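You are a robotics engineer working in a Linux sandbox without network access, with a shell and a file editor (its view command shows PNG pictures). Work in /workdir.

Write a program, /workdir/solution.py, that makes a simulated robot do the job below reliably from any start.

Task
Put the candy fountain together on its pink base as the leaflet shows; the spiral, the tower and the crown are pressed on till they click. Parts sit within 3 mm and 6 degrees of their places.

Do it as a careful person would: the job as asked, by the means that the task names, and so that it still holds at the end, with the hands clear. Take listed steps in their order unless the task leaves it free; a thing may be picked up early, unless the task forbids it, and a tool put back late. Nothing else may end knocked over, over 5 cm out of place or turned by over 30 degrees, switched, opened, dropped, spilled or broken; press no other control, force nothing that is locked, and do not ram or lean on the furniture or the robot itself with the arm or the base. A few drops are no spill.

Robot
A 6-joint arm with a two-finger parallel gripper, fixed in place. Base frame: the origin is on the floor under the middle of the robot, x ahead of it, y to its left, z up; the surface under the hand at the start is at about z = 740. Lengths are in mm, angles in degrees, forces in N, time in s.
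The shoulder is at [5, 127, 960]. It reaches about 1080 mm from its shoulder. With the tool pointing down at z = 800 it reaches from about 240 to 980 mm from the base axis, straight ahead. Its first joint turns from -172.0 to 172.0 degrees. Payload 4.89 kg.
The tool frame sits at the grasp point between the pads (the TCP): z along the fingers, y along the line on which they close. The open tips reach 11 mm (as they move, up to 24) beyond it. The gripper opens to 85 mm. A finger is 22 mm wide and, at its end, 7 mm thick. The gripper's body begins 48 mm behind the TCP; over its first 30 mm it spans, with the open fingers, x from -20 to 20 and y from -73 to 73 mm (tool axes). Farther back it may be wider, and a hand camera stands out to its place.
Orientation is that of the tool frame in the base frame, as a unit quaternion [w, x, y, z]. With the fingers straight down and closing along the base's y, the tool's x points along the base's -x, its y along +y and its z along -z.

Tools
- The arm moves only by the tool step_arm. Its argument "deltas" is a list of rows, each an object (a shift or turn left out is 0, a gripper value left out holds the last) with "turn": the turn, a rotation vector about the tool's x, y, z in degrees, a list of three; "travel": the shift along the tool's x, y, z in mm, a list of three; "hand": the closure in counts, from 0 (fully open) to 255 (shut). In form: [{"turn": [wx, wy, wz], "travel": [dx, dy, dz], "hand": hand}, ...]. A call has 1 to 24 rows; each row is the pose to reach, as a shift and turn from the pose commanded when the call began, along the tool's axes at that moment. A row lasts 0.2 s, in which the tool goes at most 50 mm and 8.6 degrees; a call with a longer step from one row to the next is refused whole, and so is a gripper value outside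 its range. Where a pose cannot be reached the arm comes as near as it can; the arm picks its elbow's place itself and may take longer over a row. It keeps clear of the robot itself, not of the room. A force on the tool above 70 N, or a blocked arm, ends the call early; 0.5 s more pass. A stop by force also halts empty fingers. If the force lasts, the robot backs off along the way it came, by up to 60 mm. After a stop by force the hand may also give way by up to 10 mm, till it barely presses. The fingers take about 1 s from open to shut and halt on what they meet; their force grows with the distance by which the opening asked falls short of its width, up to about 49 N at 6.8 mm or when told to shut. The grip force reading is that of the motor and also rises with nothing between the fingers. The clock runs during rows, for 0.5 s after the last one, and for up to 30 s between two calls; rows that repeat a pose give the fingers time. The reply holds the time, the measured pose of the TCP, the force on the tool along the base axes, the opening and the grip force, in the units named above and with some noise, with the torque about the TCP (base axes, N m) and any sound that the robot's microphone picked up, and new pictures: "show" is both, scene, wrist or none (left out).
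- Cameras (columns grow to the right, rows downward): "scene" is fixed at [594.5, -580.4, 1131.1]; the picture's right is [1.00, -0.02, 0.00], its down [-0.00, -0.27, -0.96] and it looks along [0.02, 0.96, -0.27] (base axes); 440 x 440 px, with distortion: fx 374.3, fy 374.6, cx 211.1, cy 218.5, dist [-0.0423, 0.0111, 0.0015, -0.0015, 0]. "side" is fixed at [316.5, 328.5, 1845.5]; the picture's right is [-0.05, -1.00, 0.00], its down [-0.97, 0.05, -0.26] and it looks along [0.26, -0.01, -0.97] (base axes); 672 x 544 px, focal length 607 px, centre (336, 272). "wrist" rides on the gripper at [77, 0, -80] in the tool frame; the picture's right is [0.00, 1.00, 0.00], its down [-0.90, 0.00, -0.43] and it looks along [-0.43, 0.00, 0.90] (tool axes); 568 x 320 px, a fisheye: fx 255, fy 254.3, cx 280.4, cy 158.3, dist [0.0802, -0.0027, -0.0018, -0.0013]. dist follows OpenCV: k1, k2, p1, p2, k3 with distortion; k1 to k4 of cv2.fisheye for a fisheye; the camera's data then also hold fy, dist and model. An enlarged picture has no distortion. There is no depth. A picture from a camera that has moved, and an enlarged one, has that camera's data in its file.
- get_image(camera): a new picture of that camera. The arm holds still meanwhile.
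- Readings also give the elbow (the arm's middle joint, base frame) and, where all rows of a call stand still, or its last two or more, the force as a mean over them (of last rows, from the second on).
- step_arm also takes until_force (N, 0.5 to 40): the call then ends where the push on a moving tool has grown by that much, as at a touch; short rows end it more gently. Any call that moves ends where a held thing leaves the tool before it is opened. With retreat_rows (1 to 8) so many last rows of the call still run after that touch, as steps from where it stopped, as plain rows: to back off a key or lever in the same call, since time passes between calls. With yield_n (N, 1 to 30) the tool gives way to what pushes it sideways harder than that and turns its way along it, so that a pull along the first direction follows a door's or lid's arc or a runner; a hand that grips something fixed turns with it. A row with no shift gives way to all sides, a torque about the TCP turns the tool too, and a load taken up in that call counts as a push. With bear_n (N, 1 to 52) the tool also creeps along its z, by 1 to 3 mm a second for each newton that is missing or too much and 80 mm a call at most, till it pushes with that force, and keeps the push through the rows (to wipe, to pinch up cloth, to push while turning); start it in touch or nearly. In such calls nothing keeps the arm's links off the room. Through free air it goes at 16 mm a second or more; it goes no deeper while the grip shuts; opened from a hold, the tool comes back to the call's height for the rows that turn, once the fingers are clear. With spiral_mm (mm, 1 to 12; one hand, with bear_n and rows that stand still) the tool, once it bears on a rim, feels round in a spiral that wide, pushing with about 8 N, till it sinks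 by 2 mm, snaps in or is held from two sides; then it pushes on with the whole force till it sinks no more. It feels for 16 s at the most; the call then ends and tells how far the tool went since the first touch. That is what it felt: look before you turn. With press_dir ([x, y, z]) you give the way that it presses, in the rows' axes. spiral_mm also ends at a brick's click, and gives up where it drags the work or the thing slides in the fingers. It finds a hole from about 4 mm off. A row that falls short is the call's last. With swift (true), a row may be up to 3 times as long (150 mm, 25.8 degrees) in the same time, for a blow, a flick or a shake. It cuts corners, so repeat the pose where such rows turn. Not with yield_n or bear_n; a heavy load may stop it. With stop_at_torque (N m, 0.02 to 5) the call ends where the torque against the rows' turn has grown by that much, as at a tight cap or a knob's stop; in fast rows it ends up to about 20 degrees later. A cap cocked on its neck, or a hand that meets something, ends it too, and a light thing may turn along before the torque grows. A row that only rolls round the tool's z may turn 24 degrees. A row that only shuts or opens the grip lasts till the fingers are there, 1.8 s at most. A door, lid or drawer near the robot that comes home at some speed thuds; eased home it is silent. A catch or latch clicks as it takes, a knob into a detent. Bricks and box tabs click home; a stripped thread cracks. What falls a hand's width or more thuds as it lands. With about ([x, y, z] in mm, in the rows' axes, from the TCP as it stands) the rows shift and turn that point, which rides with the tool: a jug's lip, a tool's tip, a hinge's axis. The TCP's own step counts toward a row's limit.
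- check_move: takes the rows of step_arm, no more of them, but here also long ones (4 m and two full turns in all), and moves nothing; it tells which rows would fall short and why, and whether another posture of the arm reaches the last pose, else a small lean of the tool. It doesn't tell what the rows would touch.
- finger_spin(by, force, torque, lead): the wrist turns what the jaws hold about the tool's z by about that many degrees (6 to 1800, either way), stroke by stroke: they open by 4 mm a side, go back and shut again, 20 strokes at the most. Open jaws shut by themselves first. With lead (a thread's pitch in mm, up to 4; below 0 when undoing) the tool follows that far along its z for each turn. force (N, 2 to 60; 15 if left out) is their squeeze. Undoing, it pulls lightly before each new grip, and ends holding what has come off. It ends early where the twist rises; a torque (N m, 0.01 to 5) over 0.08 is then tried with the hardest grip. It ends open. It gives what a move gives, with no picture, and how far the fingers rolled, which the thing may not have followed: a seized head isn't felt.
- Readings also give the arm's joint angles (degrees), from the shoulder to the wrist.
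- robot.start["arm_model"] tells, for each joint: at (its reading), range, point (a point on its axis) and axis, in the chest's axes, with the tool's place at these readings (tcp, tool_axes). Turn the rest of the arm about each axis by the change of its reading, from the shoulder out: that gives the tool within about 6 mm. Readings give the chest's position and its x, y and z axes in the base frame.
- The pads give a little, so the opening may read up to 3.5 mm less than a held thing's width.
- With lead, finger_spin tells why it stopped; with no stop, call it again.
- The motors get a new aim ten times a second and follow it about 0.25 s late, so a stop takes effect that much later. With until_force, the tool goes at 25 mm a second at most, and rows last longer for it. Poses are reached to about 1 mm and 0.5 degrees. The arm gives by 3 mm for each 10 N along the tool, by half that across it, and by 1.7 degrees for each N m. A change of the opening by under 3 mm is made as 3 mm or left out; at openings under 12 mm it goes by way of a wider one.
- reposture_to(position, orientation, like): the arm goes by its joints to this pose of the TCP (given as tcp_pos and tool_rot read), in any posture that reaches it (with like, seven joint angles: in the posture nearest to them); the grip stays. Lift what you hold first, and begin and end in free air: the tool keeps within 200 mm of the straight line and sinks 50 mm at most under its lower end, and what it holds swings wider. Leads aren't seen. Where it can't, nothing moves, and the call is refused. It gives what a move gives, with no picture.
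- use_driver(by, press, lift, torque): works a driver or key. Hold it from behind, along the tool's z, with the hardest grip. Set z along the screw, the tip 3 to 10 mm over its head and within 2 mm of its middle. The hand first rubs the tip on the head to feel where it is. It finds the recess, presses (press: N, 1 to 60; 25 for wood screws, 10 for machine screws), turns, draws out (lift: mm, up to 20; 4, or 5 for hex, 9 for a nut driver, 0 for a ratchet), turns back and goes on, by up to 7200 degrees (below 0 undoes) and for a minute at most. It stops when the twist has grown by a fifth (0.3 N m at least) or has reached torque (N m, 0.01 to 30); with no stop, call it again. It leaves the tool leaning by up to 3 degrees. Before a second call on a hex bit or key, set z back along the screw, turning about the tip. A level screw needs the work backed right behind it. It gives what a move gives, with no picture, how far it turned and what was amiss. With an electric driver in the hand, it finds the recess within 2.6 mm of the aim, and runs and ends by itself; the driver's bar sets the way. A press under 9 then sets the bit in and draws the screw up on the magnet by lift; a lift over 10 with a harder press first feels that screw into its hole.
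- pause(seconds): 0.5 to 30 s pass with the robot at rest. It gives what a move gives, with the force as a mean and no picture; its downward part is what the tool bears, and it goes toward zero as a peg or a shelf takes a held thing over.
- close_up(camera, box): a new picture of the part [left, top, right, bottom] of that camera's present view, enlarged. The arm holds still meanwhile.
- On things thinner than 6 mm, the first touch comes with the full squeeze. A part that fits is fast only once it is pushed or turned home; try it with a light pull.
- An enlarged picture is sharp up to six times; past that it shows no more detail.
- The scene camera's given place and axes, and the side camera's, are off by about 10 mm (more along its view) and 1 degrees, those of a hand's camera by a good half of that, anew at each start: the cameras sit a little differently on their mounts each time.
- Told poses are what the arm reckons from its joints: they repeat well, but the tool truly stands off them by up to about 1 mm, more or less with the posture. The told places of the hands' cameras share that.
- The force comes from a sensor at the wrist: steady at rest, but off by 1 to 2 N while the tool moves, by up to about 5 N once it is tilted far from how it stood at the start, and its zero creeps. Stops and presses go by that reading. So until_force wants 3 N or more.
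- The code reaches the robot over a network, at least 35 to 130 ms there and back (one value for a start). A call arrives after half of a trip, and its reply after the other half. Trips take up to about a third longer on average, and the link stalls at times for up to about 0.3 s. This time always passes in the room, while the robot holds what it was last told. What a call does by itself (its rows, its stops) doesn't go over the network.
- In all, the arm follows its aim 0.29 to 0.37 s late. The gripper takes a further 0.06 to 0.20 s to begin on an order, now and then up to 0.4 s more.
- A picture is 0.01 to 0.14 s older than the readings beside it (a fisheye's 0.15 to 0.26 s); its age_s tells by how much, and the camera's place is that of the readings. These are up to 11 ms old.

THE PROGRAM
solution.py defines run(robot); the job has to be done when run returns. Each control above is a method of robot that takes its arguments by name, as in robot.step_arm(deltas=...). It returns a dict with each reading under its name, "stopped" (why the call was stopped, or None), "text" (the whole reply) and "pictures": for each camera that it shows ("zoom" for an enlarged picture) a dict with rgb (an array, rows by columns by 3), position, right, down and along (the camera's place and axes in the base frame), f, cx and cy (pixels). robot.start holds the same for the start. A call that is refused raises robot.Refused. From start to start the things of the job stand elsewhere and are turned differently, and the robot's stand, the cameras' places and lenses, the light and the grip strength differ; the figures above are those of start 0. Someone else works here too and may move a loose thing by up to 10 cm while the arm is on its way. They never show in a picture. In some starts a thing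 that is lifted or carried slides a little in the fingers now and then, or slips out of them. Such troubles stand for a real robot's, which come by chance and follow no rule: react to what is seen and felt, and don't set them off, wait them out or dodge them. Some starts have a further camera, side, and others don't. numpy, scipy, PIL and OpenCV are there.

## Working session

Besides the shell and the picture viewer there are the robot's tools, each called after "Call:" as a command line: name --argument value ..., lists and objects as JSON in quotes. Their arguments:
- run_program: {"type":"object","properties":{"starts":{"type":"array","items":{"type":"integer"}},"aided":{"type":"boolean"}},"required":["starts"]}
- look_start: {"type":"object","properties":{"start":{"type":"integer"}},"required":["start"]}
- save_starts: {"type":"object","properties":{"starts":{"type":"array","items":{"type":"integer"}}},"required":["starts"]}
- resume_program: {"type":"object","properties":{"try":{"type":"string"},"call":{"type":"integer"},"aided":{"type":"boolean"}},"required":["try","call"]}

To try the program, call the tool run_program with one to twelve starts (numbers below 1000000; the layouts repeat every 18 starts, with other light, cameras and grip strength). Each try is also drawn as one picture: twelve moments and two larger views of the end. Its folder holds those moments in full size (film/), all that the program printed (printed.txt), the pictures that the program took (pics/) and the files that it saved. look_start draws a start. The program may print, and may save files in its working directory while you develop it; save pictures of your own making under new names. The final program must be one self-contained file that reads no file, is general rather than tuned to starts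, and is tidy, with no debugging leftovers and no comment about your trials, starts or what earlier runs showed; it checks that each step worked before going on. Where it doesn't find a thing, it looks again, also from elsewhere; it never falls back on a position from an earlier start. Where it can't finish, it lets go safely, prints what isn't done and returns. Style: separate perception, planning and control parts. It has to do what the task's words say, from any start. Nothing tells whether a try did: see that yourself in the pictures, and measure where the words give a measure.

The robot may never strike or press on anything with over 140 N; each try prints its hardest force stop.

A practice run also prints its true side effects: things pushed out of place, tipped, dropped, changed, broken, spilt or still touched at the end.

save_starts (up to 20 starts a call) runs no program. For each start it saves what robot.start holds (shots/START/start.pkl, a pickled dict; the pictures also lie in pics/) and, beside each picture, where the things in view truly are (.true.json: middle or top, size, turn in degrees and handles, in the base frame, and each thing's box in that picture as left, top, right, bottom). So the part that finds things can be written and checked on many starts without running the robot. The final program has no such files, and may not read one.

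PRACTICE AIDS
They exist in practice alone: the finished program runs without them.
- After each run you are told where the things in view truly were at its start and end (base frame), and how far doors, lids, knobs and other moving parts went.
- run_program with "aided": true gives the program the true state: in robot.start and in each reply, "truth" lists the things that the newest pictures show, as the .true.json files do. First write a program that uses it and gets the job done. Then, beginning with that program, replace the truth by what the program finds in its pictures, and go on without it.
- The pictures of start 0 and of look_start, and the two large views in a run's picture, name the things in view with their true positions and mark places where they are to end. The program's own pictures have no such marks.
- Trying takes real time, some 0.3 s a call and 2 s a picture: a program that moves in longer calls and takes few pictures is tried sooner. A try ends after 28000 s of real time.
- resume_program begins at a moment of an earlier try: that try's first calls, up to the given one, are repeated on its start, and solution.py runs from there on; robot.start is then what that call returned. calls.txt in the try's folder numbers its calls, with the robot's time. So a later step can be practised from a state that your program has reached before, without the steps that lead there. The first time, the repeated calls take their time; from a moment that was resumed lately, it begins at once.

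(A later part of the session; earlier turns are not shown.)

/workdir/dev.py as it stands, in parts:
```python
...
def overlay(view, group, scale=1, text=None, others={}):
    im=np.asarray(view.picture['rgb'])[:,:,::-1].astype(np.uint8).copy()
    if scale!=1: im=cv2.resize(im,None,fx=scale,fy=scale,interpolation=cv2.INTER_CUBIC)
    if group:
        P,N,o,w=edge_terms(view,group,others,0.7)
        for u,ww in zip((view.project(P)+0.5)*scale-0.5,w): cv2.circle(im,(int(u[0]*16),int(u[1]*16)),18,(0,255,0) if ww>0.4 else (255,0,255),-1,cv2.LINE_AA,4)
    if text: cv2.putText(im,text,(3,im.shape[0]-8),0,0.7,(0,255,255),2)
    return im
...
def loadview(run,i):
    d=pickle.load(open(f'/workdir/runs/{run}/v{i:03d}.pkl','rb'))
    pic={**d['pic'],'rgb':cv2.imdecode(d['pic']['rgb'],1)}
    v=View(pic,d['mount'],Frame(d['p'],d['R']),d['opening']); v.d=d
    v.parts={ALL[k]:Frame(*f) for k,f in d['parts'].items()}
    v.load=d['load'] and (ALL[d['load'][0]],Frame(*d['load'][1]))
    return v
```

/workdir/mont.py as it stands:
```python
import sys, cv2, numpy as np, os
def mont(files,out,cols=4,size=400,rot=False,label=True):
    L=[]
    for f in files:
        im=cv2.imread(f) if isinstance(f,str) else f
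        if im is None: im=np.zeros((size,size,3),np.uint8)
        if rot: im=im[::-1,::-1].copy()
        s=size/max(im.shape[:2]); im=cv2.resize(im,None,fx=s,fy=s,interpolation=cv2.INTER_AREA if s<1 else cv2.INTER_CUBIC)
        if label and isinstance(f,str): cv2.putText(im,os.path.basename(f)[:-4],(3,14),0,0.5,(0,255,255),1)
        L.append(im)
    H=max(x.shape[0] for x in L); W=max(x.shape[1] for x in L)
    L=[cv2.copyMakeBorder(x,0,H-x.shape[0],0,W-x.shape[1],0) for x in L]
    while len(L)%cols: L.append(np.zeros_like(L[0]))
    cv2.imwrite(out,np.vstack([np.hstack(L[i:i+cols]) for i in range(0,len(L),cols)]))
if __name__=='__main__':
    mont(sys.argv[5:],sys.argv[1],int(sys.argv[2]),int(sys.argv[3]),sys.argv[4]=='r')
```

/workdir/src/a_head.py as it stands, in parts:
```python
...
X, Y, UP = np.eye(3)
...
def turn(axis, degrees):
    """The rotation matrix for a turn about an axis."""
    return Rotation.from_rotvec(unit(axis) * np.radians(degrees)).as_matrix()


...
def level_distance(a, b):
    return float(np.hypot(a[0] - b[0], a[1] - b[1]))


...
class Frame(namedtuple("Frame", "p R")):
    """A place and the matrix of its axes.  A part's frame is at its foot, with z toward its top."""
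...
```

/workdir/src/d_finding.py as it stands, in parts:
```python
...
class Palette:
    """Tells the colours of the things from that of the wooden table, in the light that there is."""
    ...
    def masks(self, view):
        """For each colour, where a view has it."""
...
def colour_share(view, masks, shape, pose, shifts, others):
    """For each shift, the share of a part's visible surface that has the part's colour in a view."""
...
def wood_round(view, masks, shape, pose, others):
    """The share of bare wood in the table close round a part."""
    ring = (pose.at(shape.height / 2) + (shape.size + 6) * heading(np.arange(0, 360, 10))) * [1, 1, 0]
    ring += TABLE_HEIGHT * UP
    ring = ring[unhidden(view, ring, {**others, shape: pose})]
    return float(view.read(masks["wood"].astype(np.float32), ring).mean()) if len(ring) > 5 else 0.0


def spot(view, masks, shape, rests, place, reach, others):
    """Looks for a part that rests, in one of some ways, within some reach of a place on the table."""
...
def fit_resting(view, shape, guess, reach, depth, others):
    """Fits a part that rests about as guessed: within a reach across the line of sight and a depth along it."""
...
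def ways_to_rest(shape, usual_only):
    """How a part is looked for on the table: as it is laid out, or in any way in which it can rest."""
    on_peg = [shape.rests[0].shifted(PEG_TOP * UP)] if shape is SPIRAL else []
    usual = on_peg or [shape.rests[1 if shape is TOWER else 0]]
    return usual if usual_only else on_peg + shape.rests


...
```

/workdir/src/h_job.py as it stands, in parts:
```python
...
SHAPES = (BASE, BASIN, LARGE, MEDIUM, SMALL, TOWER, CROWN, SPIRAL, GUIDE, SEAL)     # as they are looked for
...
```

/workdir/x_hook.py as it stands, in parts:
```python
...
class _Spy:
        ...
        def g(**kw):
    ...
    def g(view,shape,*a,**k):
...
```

```bash
cd /workdir && cut -c1-200 runs/020_start122/log.txt | grep -v "spot" | head -70; ls runs/020_start122/map*; ls -l --time-style=full-iso runs/020_start12*/v001.pkl runs/020_start12*/log.txt
```

```text
[  7    10s] look_over
[ 13    20s] scan [ 682.5 -212.5  740. ]
[ 16    22s]   v8 fit_resting base m=0.83 n=88 [ 785.6 -168.1  742.4] tilt 0.7  err [-5.2  0.4  2.9] tt 0
[ 17    22s]   v9 fit_resting guide m=0.87 n=106 [ 678.3 -212.3  740. ] tilt 0.3  err [-3.7 -2.3 -0. ] tt 0
[ 17    22s] scan [642.5 307.4 740. ]
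[ 19    29s] scan [775.  -5. 740.]
[ 22    36s]   v12 fit_resting tower m=0.63 n=192 [882.7 -66.7 769.8] tilt 93.3  err [-2.6 -4.6  1.1] tt 90
[ 23    36s]   v13 fit_resting seal m=0.94 n=65 [775.2  -3.4 740.9] tilt 0.2  err [-2.8 -3.4  1.4] tt 0
[ 23    36s] scan [ 736.3 -422.8  740. ]
[ 25    42s] scan [812.5 280.  740. ]
[ 29    50s]   v16 fit_resting spiral m=0.71 n=158 [828.7 266.6 756.2] tilt 0.4  err [-2.5 -5.7  3.9] tt 0
[ 29    50s] scan [640.   0. 740.]
[ 31    55s] scan [ 637.2 -105.5  740. ]
[ 33    57s] scan [639.6 104.1 740. ]
[ 35    61s] scan [ 860.9 -388.   740. ]
[ 38    67s]   v21 fit_resting crown m=0.82 n=169 [ 959.6 -437.6  740.6] tilt 0.3  err [-4.4 -3.6  0.2] tt 0
[ 38    67s] scan [639.4 201.2 740. ]
[ 41    74s] scan [ 956.7 -210.6  740. ]
[ 44    80s]   v24 fit_resting large tier m=0.71 n=193 [ 950.5 -208.5  741.6] tilt 0.2  err [-3.5 -2.5  1.7] tt 0
[ 44    80s] scan [ 635.2 -306.1  740. ]
[ 47    85s]   v26 fit_resting medium tier m=0.80 n=136 [ 737.5 -421.3  740.3] tilt 0.3  err [-5.5 -3.4  0.8] tt 0
[ 47    85s] scan [ 635.5 -415.5  740. ]
[ 49    88s] scan [1099.9  233.9  740. ]
[ 53    96s]   v29 fit_resting basin m=0.91 n=168 [1069.3  213.9  740.1] tilt 0.5  err [-2.5 -3.2  0.1] tt 0
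[ 53    96s] scan [ 636.3 -515.1  740. ]
[ 56   105s] scan [ 848.6 -777.5  740. ]
[ 58   109s] scan [ 875.8 -767.3  740. ]
[ 60   111s] scan [ 635.  -592.5  740. ]
[ 62   114s] scan [ 841.8 -811.   740. ]
[ 64   117s] scan [ 907.2 -721.7  740. ]
[ 66   120s] scan [ 635.  -667.5  740. ]
[ 68   123s] scan [ 635. -765.  740.]
[ 70   125s] scan [1094.7  -10.2  740. ]
[ 73   134s] scan [1113.1   57.8  740. ]
[ 75   136s] scan [1097.1 -108.4  740. ]
[ 77   138s] searched ['base', 'basin', 'large tier'] missing ['small tier']
[ 77   138s] locate base
[ 79   142s]   v41 fit_resting base m=0.75 n=198 [ 786.8 -167.   741.1] tilt 0.2  err [-4.   1.9  1.6] tt 0
[ 96   170s]   calibrate [-0.37, 0.22, -0.75] [2.  0.6 2.6] [ 790.9 -164.8  740.1] [0.12, 0.13, 0.14, 0.13, 0.17, 0.14, 0.26, 0.18]
[ 96   170s]   v9 fit_resting guide m=0.87 n=106 [ 682.4 -210.3  739. ] tilt 0.3  err [ 0.3 -0.3 -1. ] tt 0
[ 96   170s]   v12 fit_resting tower m=0.62 n=201 [887.3 -61.9 768.6] tilt 93.1  err [ 0.9 -0.1  0.1] tt 90
[ 96   170s]   v13 fit_resting seal m=0.94 n=65 [778.5  -0.2 739.8] tilt 0.3  err [ 0.5 -0.2  0.3] tt 0
[ 96   170s]   v16 fit_resting spiral m=0.70 n=159 [829.8 271.4 754.8] tilt 0.7  err [-1.8 -1.   2.5] tt 0
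[ 96   170s]   v21 fit_resting crown m=0.82 n=169 [ 964.6 -434.8  740.1] tilt 0.1  err [ 0.5 -0.8 -0.2] tt 0
[ 96   170s]   v24 fit_resting large tier m=0.71 n=193 [ 954.4 -206.3  740.2] tilt 0.2  err [ 0.4 -0.3  0.3] tt 0
[ 96   170s]   v26 fit_resting medium tier m=0.83 n=161 [ 743.4 -418.7  740.2] tilt 0.1  err [ 0.4 -0.7  0.7] tt 0
[ 96   170s]   v29 fit_resting basin m=0.91 n=168 [1072.4  217.4  739.9] tilt 0.1  err [ 0.4  0.4 -0. ] tt 0
[ 96   170s] look_over
[101   184s] !! SETBACK in look_over a place can't be looked at from anywhere
[101   184s] look_over
[105   192s] !! SETBACK in look_over a place can't be looked at from anywhere
[105   192s] look_over
[109   199s] !! SETBACK in look_over a place can't be looked at from anywhere
[109   199s] real time 235 cpu 35 views 55
runs/020_start122/map01.png
-rw-r--r-- 1 agent agent  14157 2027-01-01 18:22:03.447242265 +0000 runs/020_start121/log.txt
-rw-r--r-- 1 agent agent 255962 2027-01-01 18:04:09.248447958 +0000 runs/020_start121/v001.pkl
-rw-r--r-- 1 agent agent   4218 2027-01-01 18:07:59.255082121 +0000 runs/020_start122/log.txt
-rw-r--r-- 1 agent agent 278578 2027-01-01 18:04:07.958912796 +0000 runs/020_start122/v001.pkl
```

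```bash
cd /workdir && cut -c1-200 runs/020_start121/log.txt | grep -v "spot" | sed -n 111,135p; python3 -c "
from mont import mont
mont(['runs/020_start121/map01.png','runs/020_start121/map02.png','runs/020_start122/map01.png'],'view/a.png',3,560)
from dev import *
fs=[]
for i in (13,22,25,28,29,30):
    v=loadview('020_start121',i); cv2.imwrite(f'view/v{i}.png',v.picture['rgb'][:,:,::-1]); fs.append(f'view/v{i}.png')
mont(fs,'view/b.png',3,480)
"
```

```text
[205   535s]   v91 fit_resting seal m=0.94 n=65 [ 518.2 -506.2  739.9] tilt 0.0  err [0.2 0.8 0.4] tt 180
[207   541s]    arm 200 [ 517.6 -506.2  766.5] F [0.8 0.6 0.3] o 19.2 
[208   543s] put_on seal
[209   544s]   route 7 nodes 0.0s min ease/gap/low [55.2 12.3 84.9] to [ 393.7 -470.3  873.6]
[211   546s]   v92 fit_held seal m=0.85 n=48 [ 394.3 -471.9  847.2] tilt 0.2 slid [-0.7 -0.4  0.4] 0.1deg err [ 0.3  0.1 -0.3] tt 180
[212   546s]   v93 group m=0.83 n=153 shift [ 0.4 -0.3 -0.2]
[212   546s]   goal [ 394.  -469.8  834.8] tilt 0.19
[213   552s]    arm {'until_force': 8.0} [ 394.2 -469.7  832.7] F [0.5 0.6 1.3] o 18.9 
[215   556s] inspect seal
[218   559s]   v94 group m=0.80 n=186 shift [-0.  -0.1  0.2]
[219   559s]   v95 fit_on_axis seal m=0.45 n=56 [ 391.7 -467.5  808. ] tilt 10.9 off along -5.24 across -0.12 z -0.13 err [ -3.5   4.3 -23.6] tt 177
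[219   559s] take seal
[219   559s]   grasp (20, 0, array([ 391. , -464.5,  824. ]), array([-67.3, -10.7,  91.8,  -8.9])) 0.1s
[222   567s]    arm {'until_force': 4.0} [ 391.  -464.8  824.6] F [0.3 0.5 0. ] o 31.8 
[223   568s]    arm 200 [ 391.1 -464.8  824.7] F [0.  0.2 0.1] o 20.6 
[224   570s] put_on seal
[224   570s]   route 2 nodes 0.0s min ease/gap/low [55.1  8.7 99.5] to [ 394.5 -471.5  864. ]
[226   572s]   v96 fit_held seal m=0.95 n=44 [ 395.9 -475.3  845.6] tilt 10.2 slid [-6.2 -0.4  1.4] 10.2deg err [0.2 0.  0.1] tt 170
[227   572s]   v97 group m=0.11 n=162 shift [-4.3 -4.2  0.1]
[227   572s] !! SETBACK in put_on the fountain isn't where it was
[227   572s] recover seal
[228   573s] set_down seal
[230   583s]   v98 fit_held seal m=0.49 n=49 [ 253.9 -473.5  768.2] tilt 10.7 slid [-3.   0.2  3.1] 10.7deg err [ 2.3 -1.9 -2.4] tt 162
[231   584s]    arm {'until_force': 4.0} [ 244.2 -465.5  787.5] F [0.8 1.2 0.9] o 20.6 stopped in row 2: TOUCH
[232   586s] !! SETBACK in set_down something is in its way on the table
```

View /workdir/view/a.png

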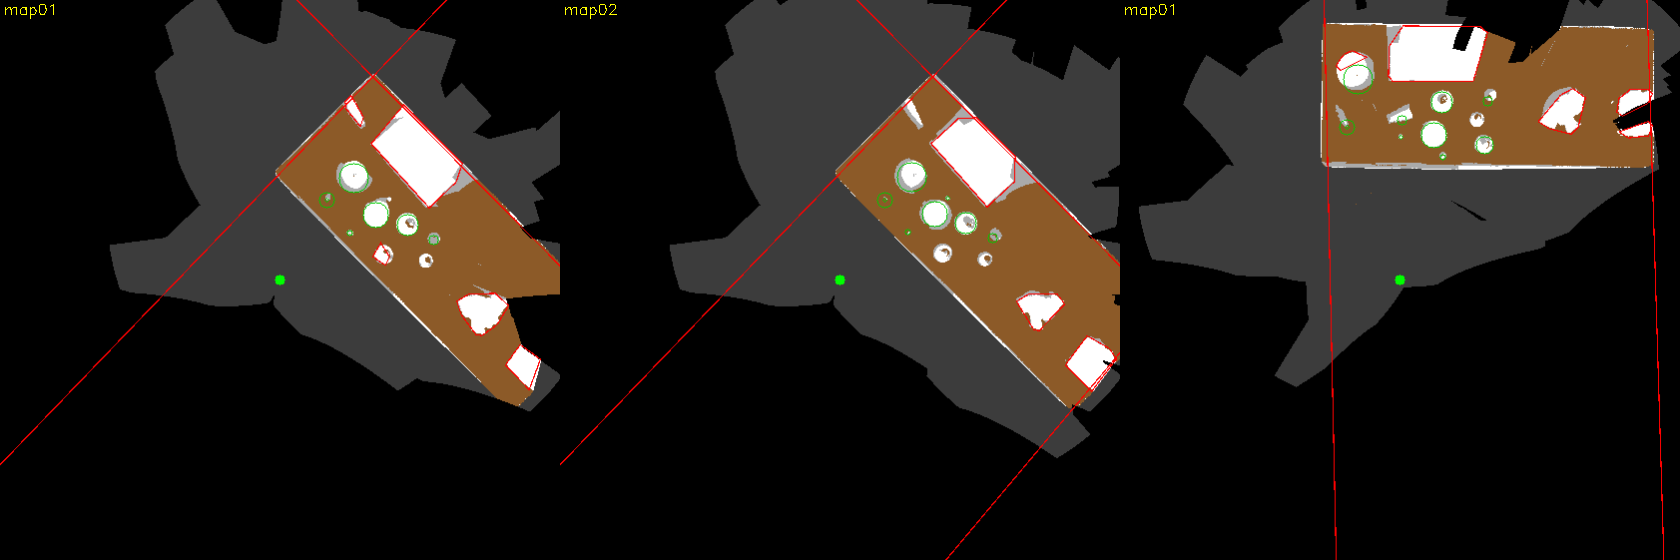

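View /workdir/view/b.png

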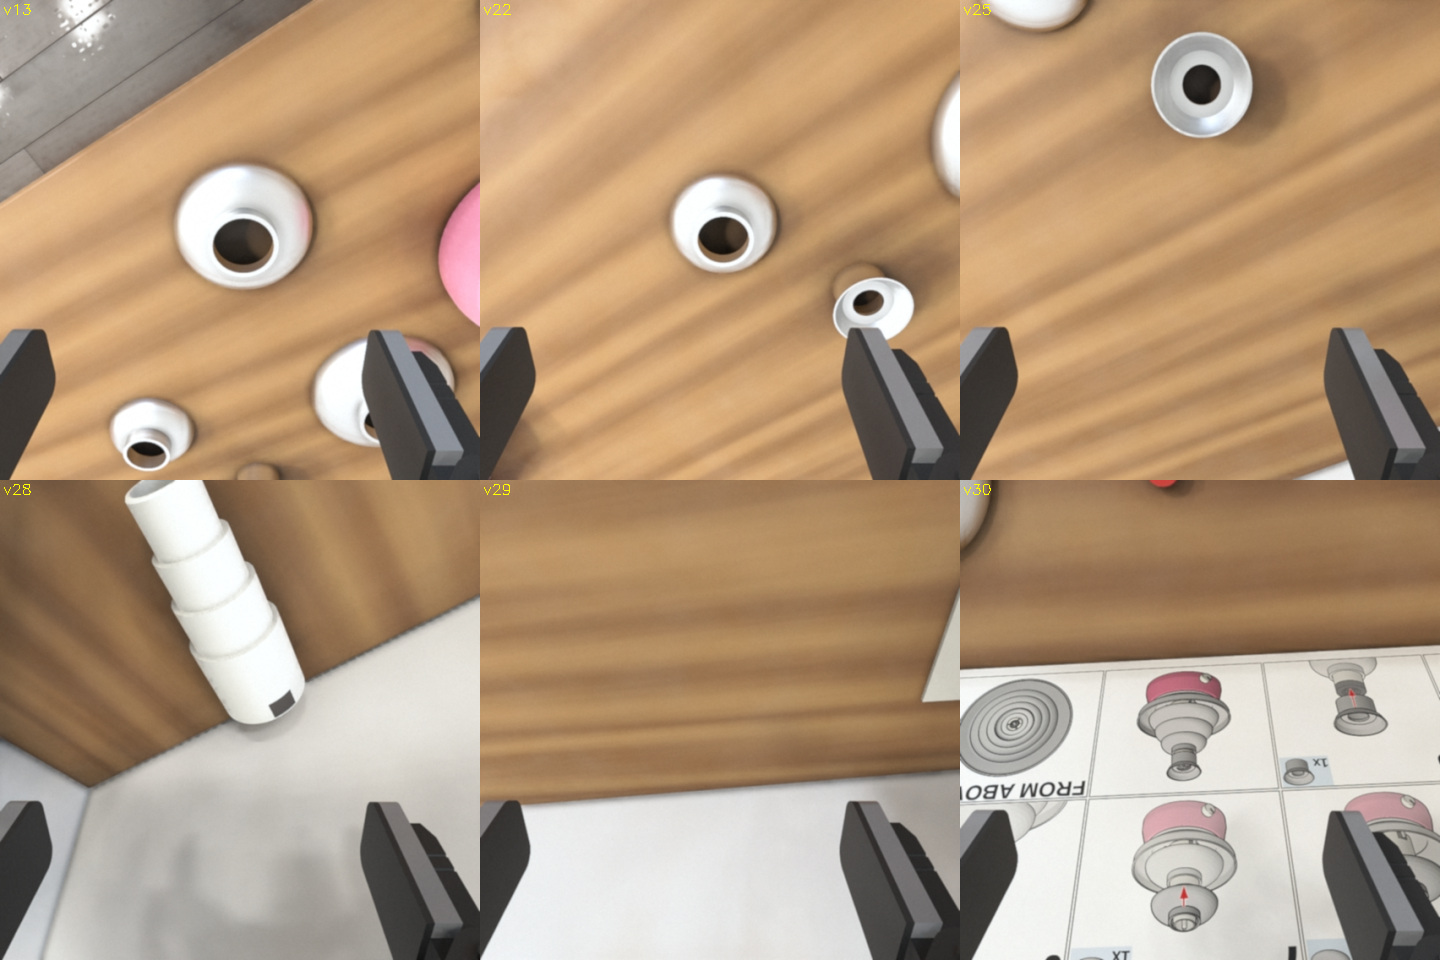

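```bash
cd /workdir && cat > t14.py <<'EOF'
from dev import *
import re,sys
NAMES={'base':'fountain base','basin':'fountain basin','seal':'spindle seal','spiral':'spiral feeder','tower':'fountain tower','guide':'spiral guide','crown':'fountain crown'}
def scans(run):
    """(view index, place) of each scan"""
    calls={}
    for f in sorted(glob.glob(f'runs/{run}/v*.pkl')):
        d=pickle.load(open(f,'rb')); calls[d['call']]=int(f[-7:-4])
    out=[]
    for l in open(f'runs/{run}/log.txt'):
        m=re.match(r'\[\s*(\d+)\s+\d+s\] scan \[(.*)\]',l)
        if m:
            n=int(m[1]); c=min([k for k in calls if k>n],default=None)
            if c: out.append((calls[c],np.array(m[2].split(),float)))
    return out
def truth_of(v,sh):
    t=v.d['truth'].get(NAMES.get(sh.name,sh.name)); return t
if __name__=='__main__':
  for run,ids in (('020_start121',(13,22,27,28)),('020_start122',(14,20))):
    pal=Palette([loadview(run,i) for i in (1,2,3)])
    for i,place in scans(run):
        if i not in ids: continue
        v=loadview(run,i); masks=pal.masks(v)
        cv2.imwrite(f'view/m{i}.png',np.dstack([masks['metal']*255,masks['wood']*128,masks['pale']*255]).astype(np.uint8))
        for sh in SHAPES:
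            t=truth_of(v,sh)
            if not t or level_distance(t['centre'],place)>90 or sh in v.parts: continue
            rest=ways_to_rest(sh,True)[0]; g=Frame(np.r_[t['centre'][:2],740],turn(UP,t['yaw']))@rest
            f=fit_resting(v,sh,g,14,12,{})
            Z=np.zeros((1,3))
            print(run[-3:],i,sh.name,'m %.2f n %d'%f[1:],f.pose.p-g.p,'colour %.2f wood %.2f'%(colour_share(v,masks,sh,f.pose,Z,{})[0],wood_round(v,masks,sh,f.pose,{})),'spot',spot(v,masks,sh,[rest],place,110,v.parts))
            cv2.imwrite(f'view/o{i}.png',overlay(v,{sh:f.pose}))
EOF
python3 t14.py | cut -c1-170; python3 -c "
from mont import mont
mont(['view/o13.png','view/m13.png','view/o22.png','view/o27.png','view/m27.png','view/o20.png'],'view/a.png',3,480)"
```

```text
121 13 medium tier m 0.35 n 173 [ -6.28 -10.92  -7.27] colour 1.00 wood 1.00 spot None
121 22 small tier m 0.34 n 154 [ -7.34 -12.32  -9.87] colour 1.00 wood 1.00 spot None
121 27 tower m 0.53 n 205 [-1.59 -9.16  2.52] colour 0.99 wood 1.00 spot None
122 14 medium tier m 0.41 n 173 [ 2.22 -4.68 -8.5 ] colour 1.00 wood 1.00 spot Fit(pose=Frame(p=array([ 740.9 , -420.26,  739.31]), R=array([[ 1.  ,  0.  , -0.01],
       [-0.  ,  1.  ,  0.  ],
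       [ 0.01, -0.  ,  1.  ]])), match=0.5822128177048084, count=173)
122 20 small tier m 0.64 n 154 [-2.32 -2.23  0.19] colour 1.00 wood 1.00 spot None
```

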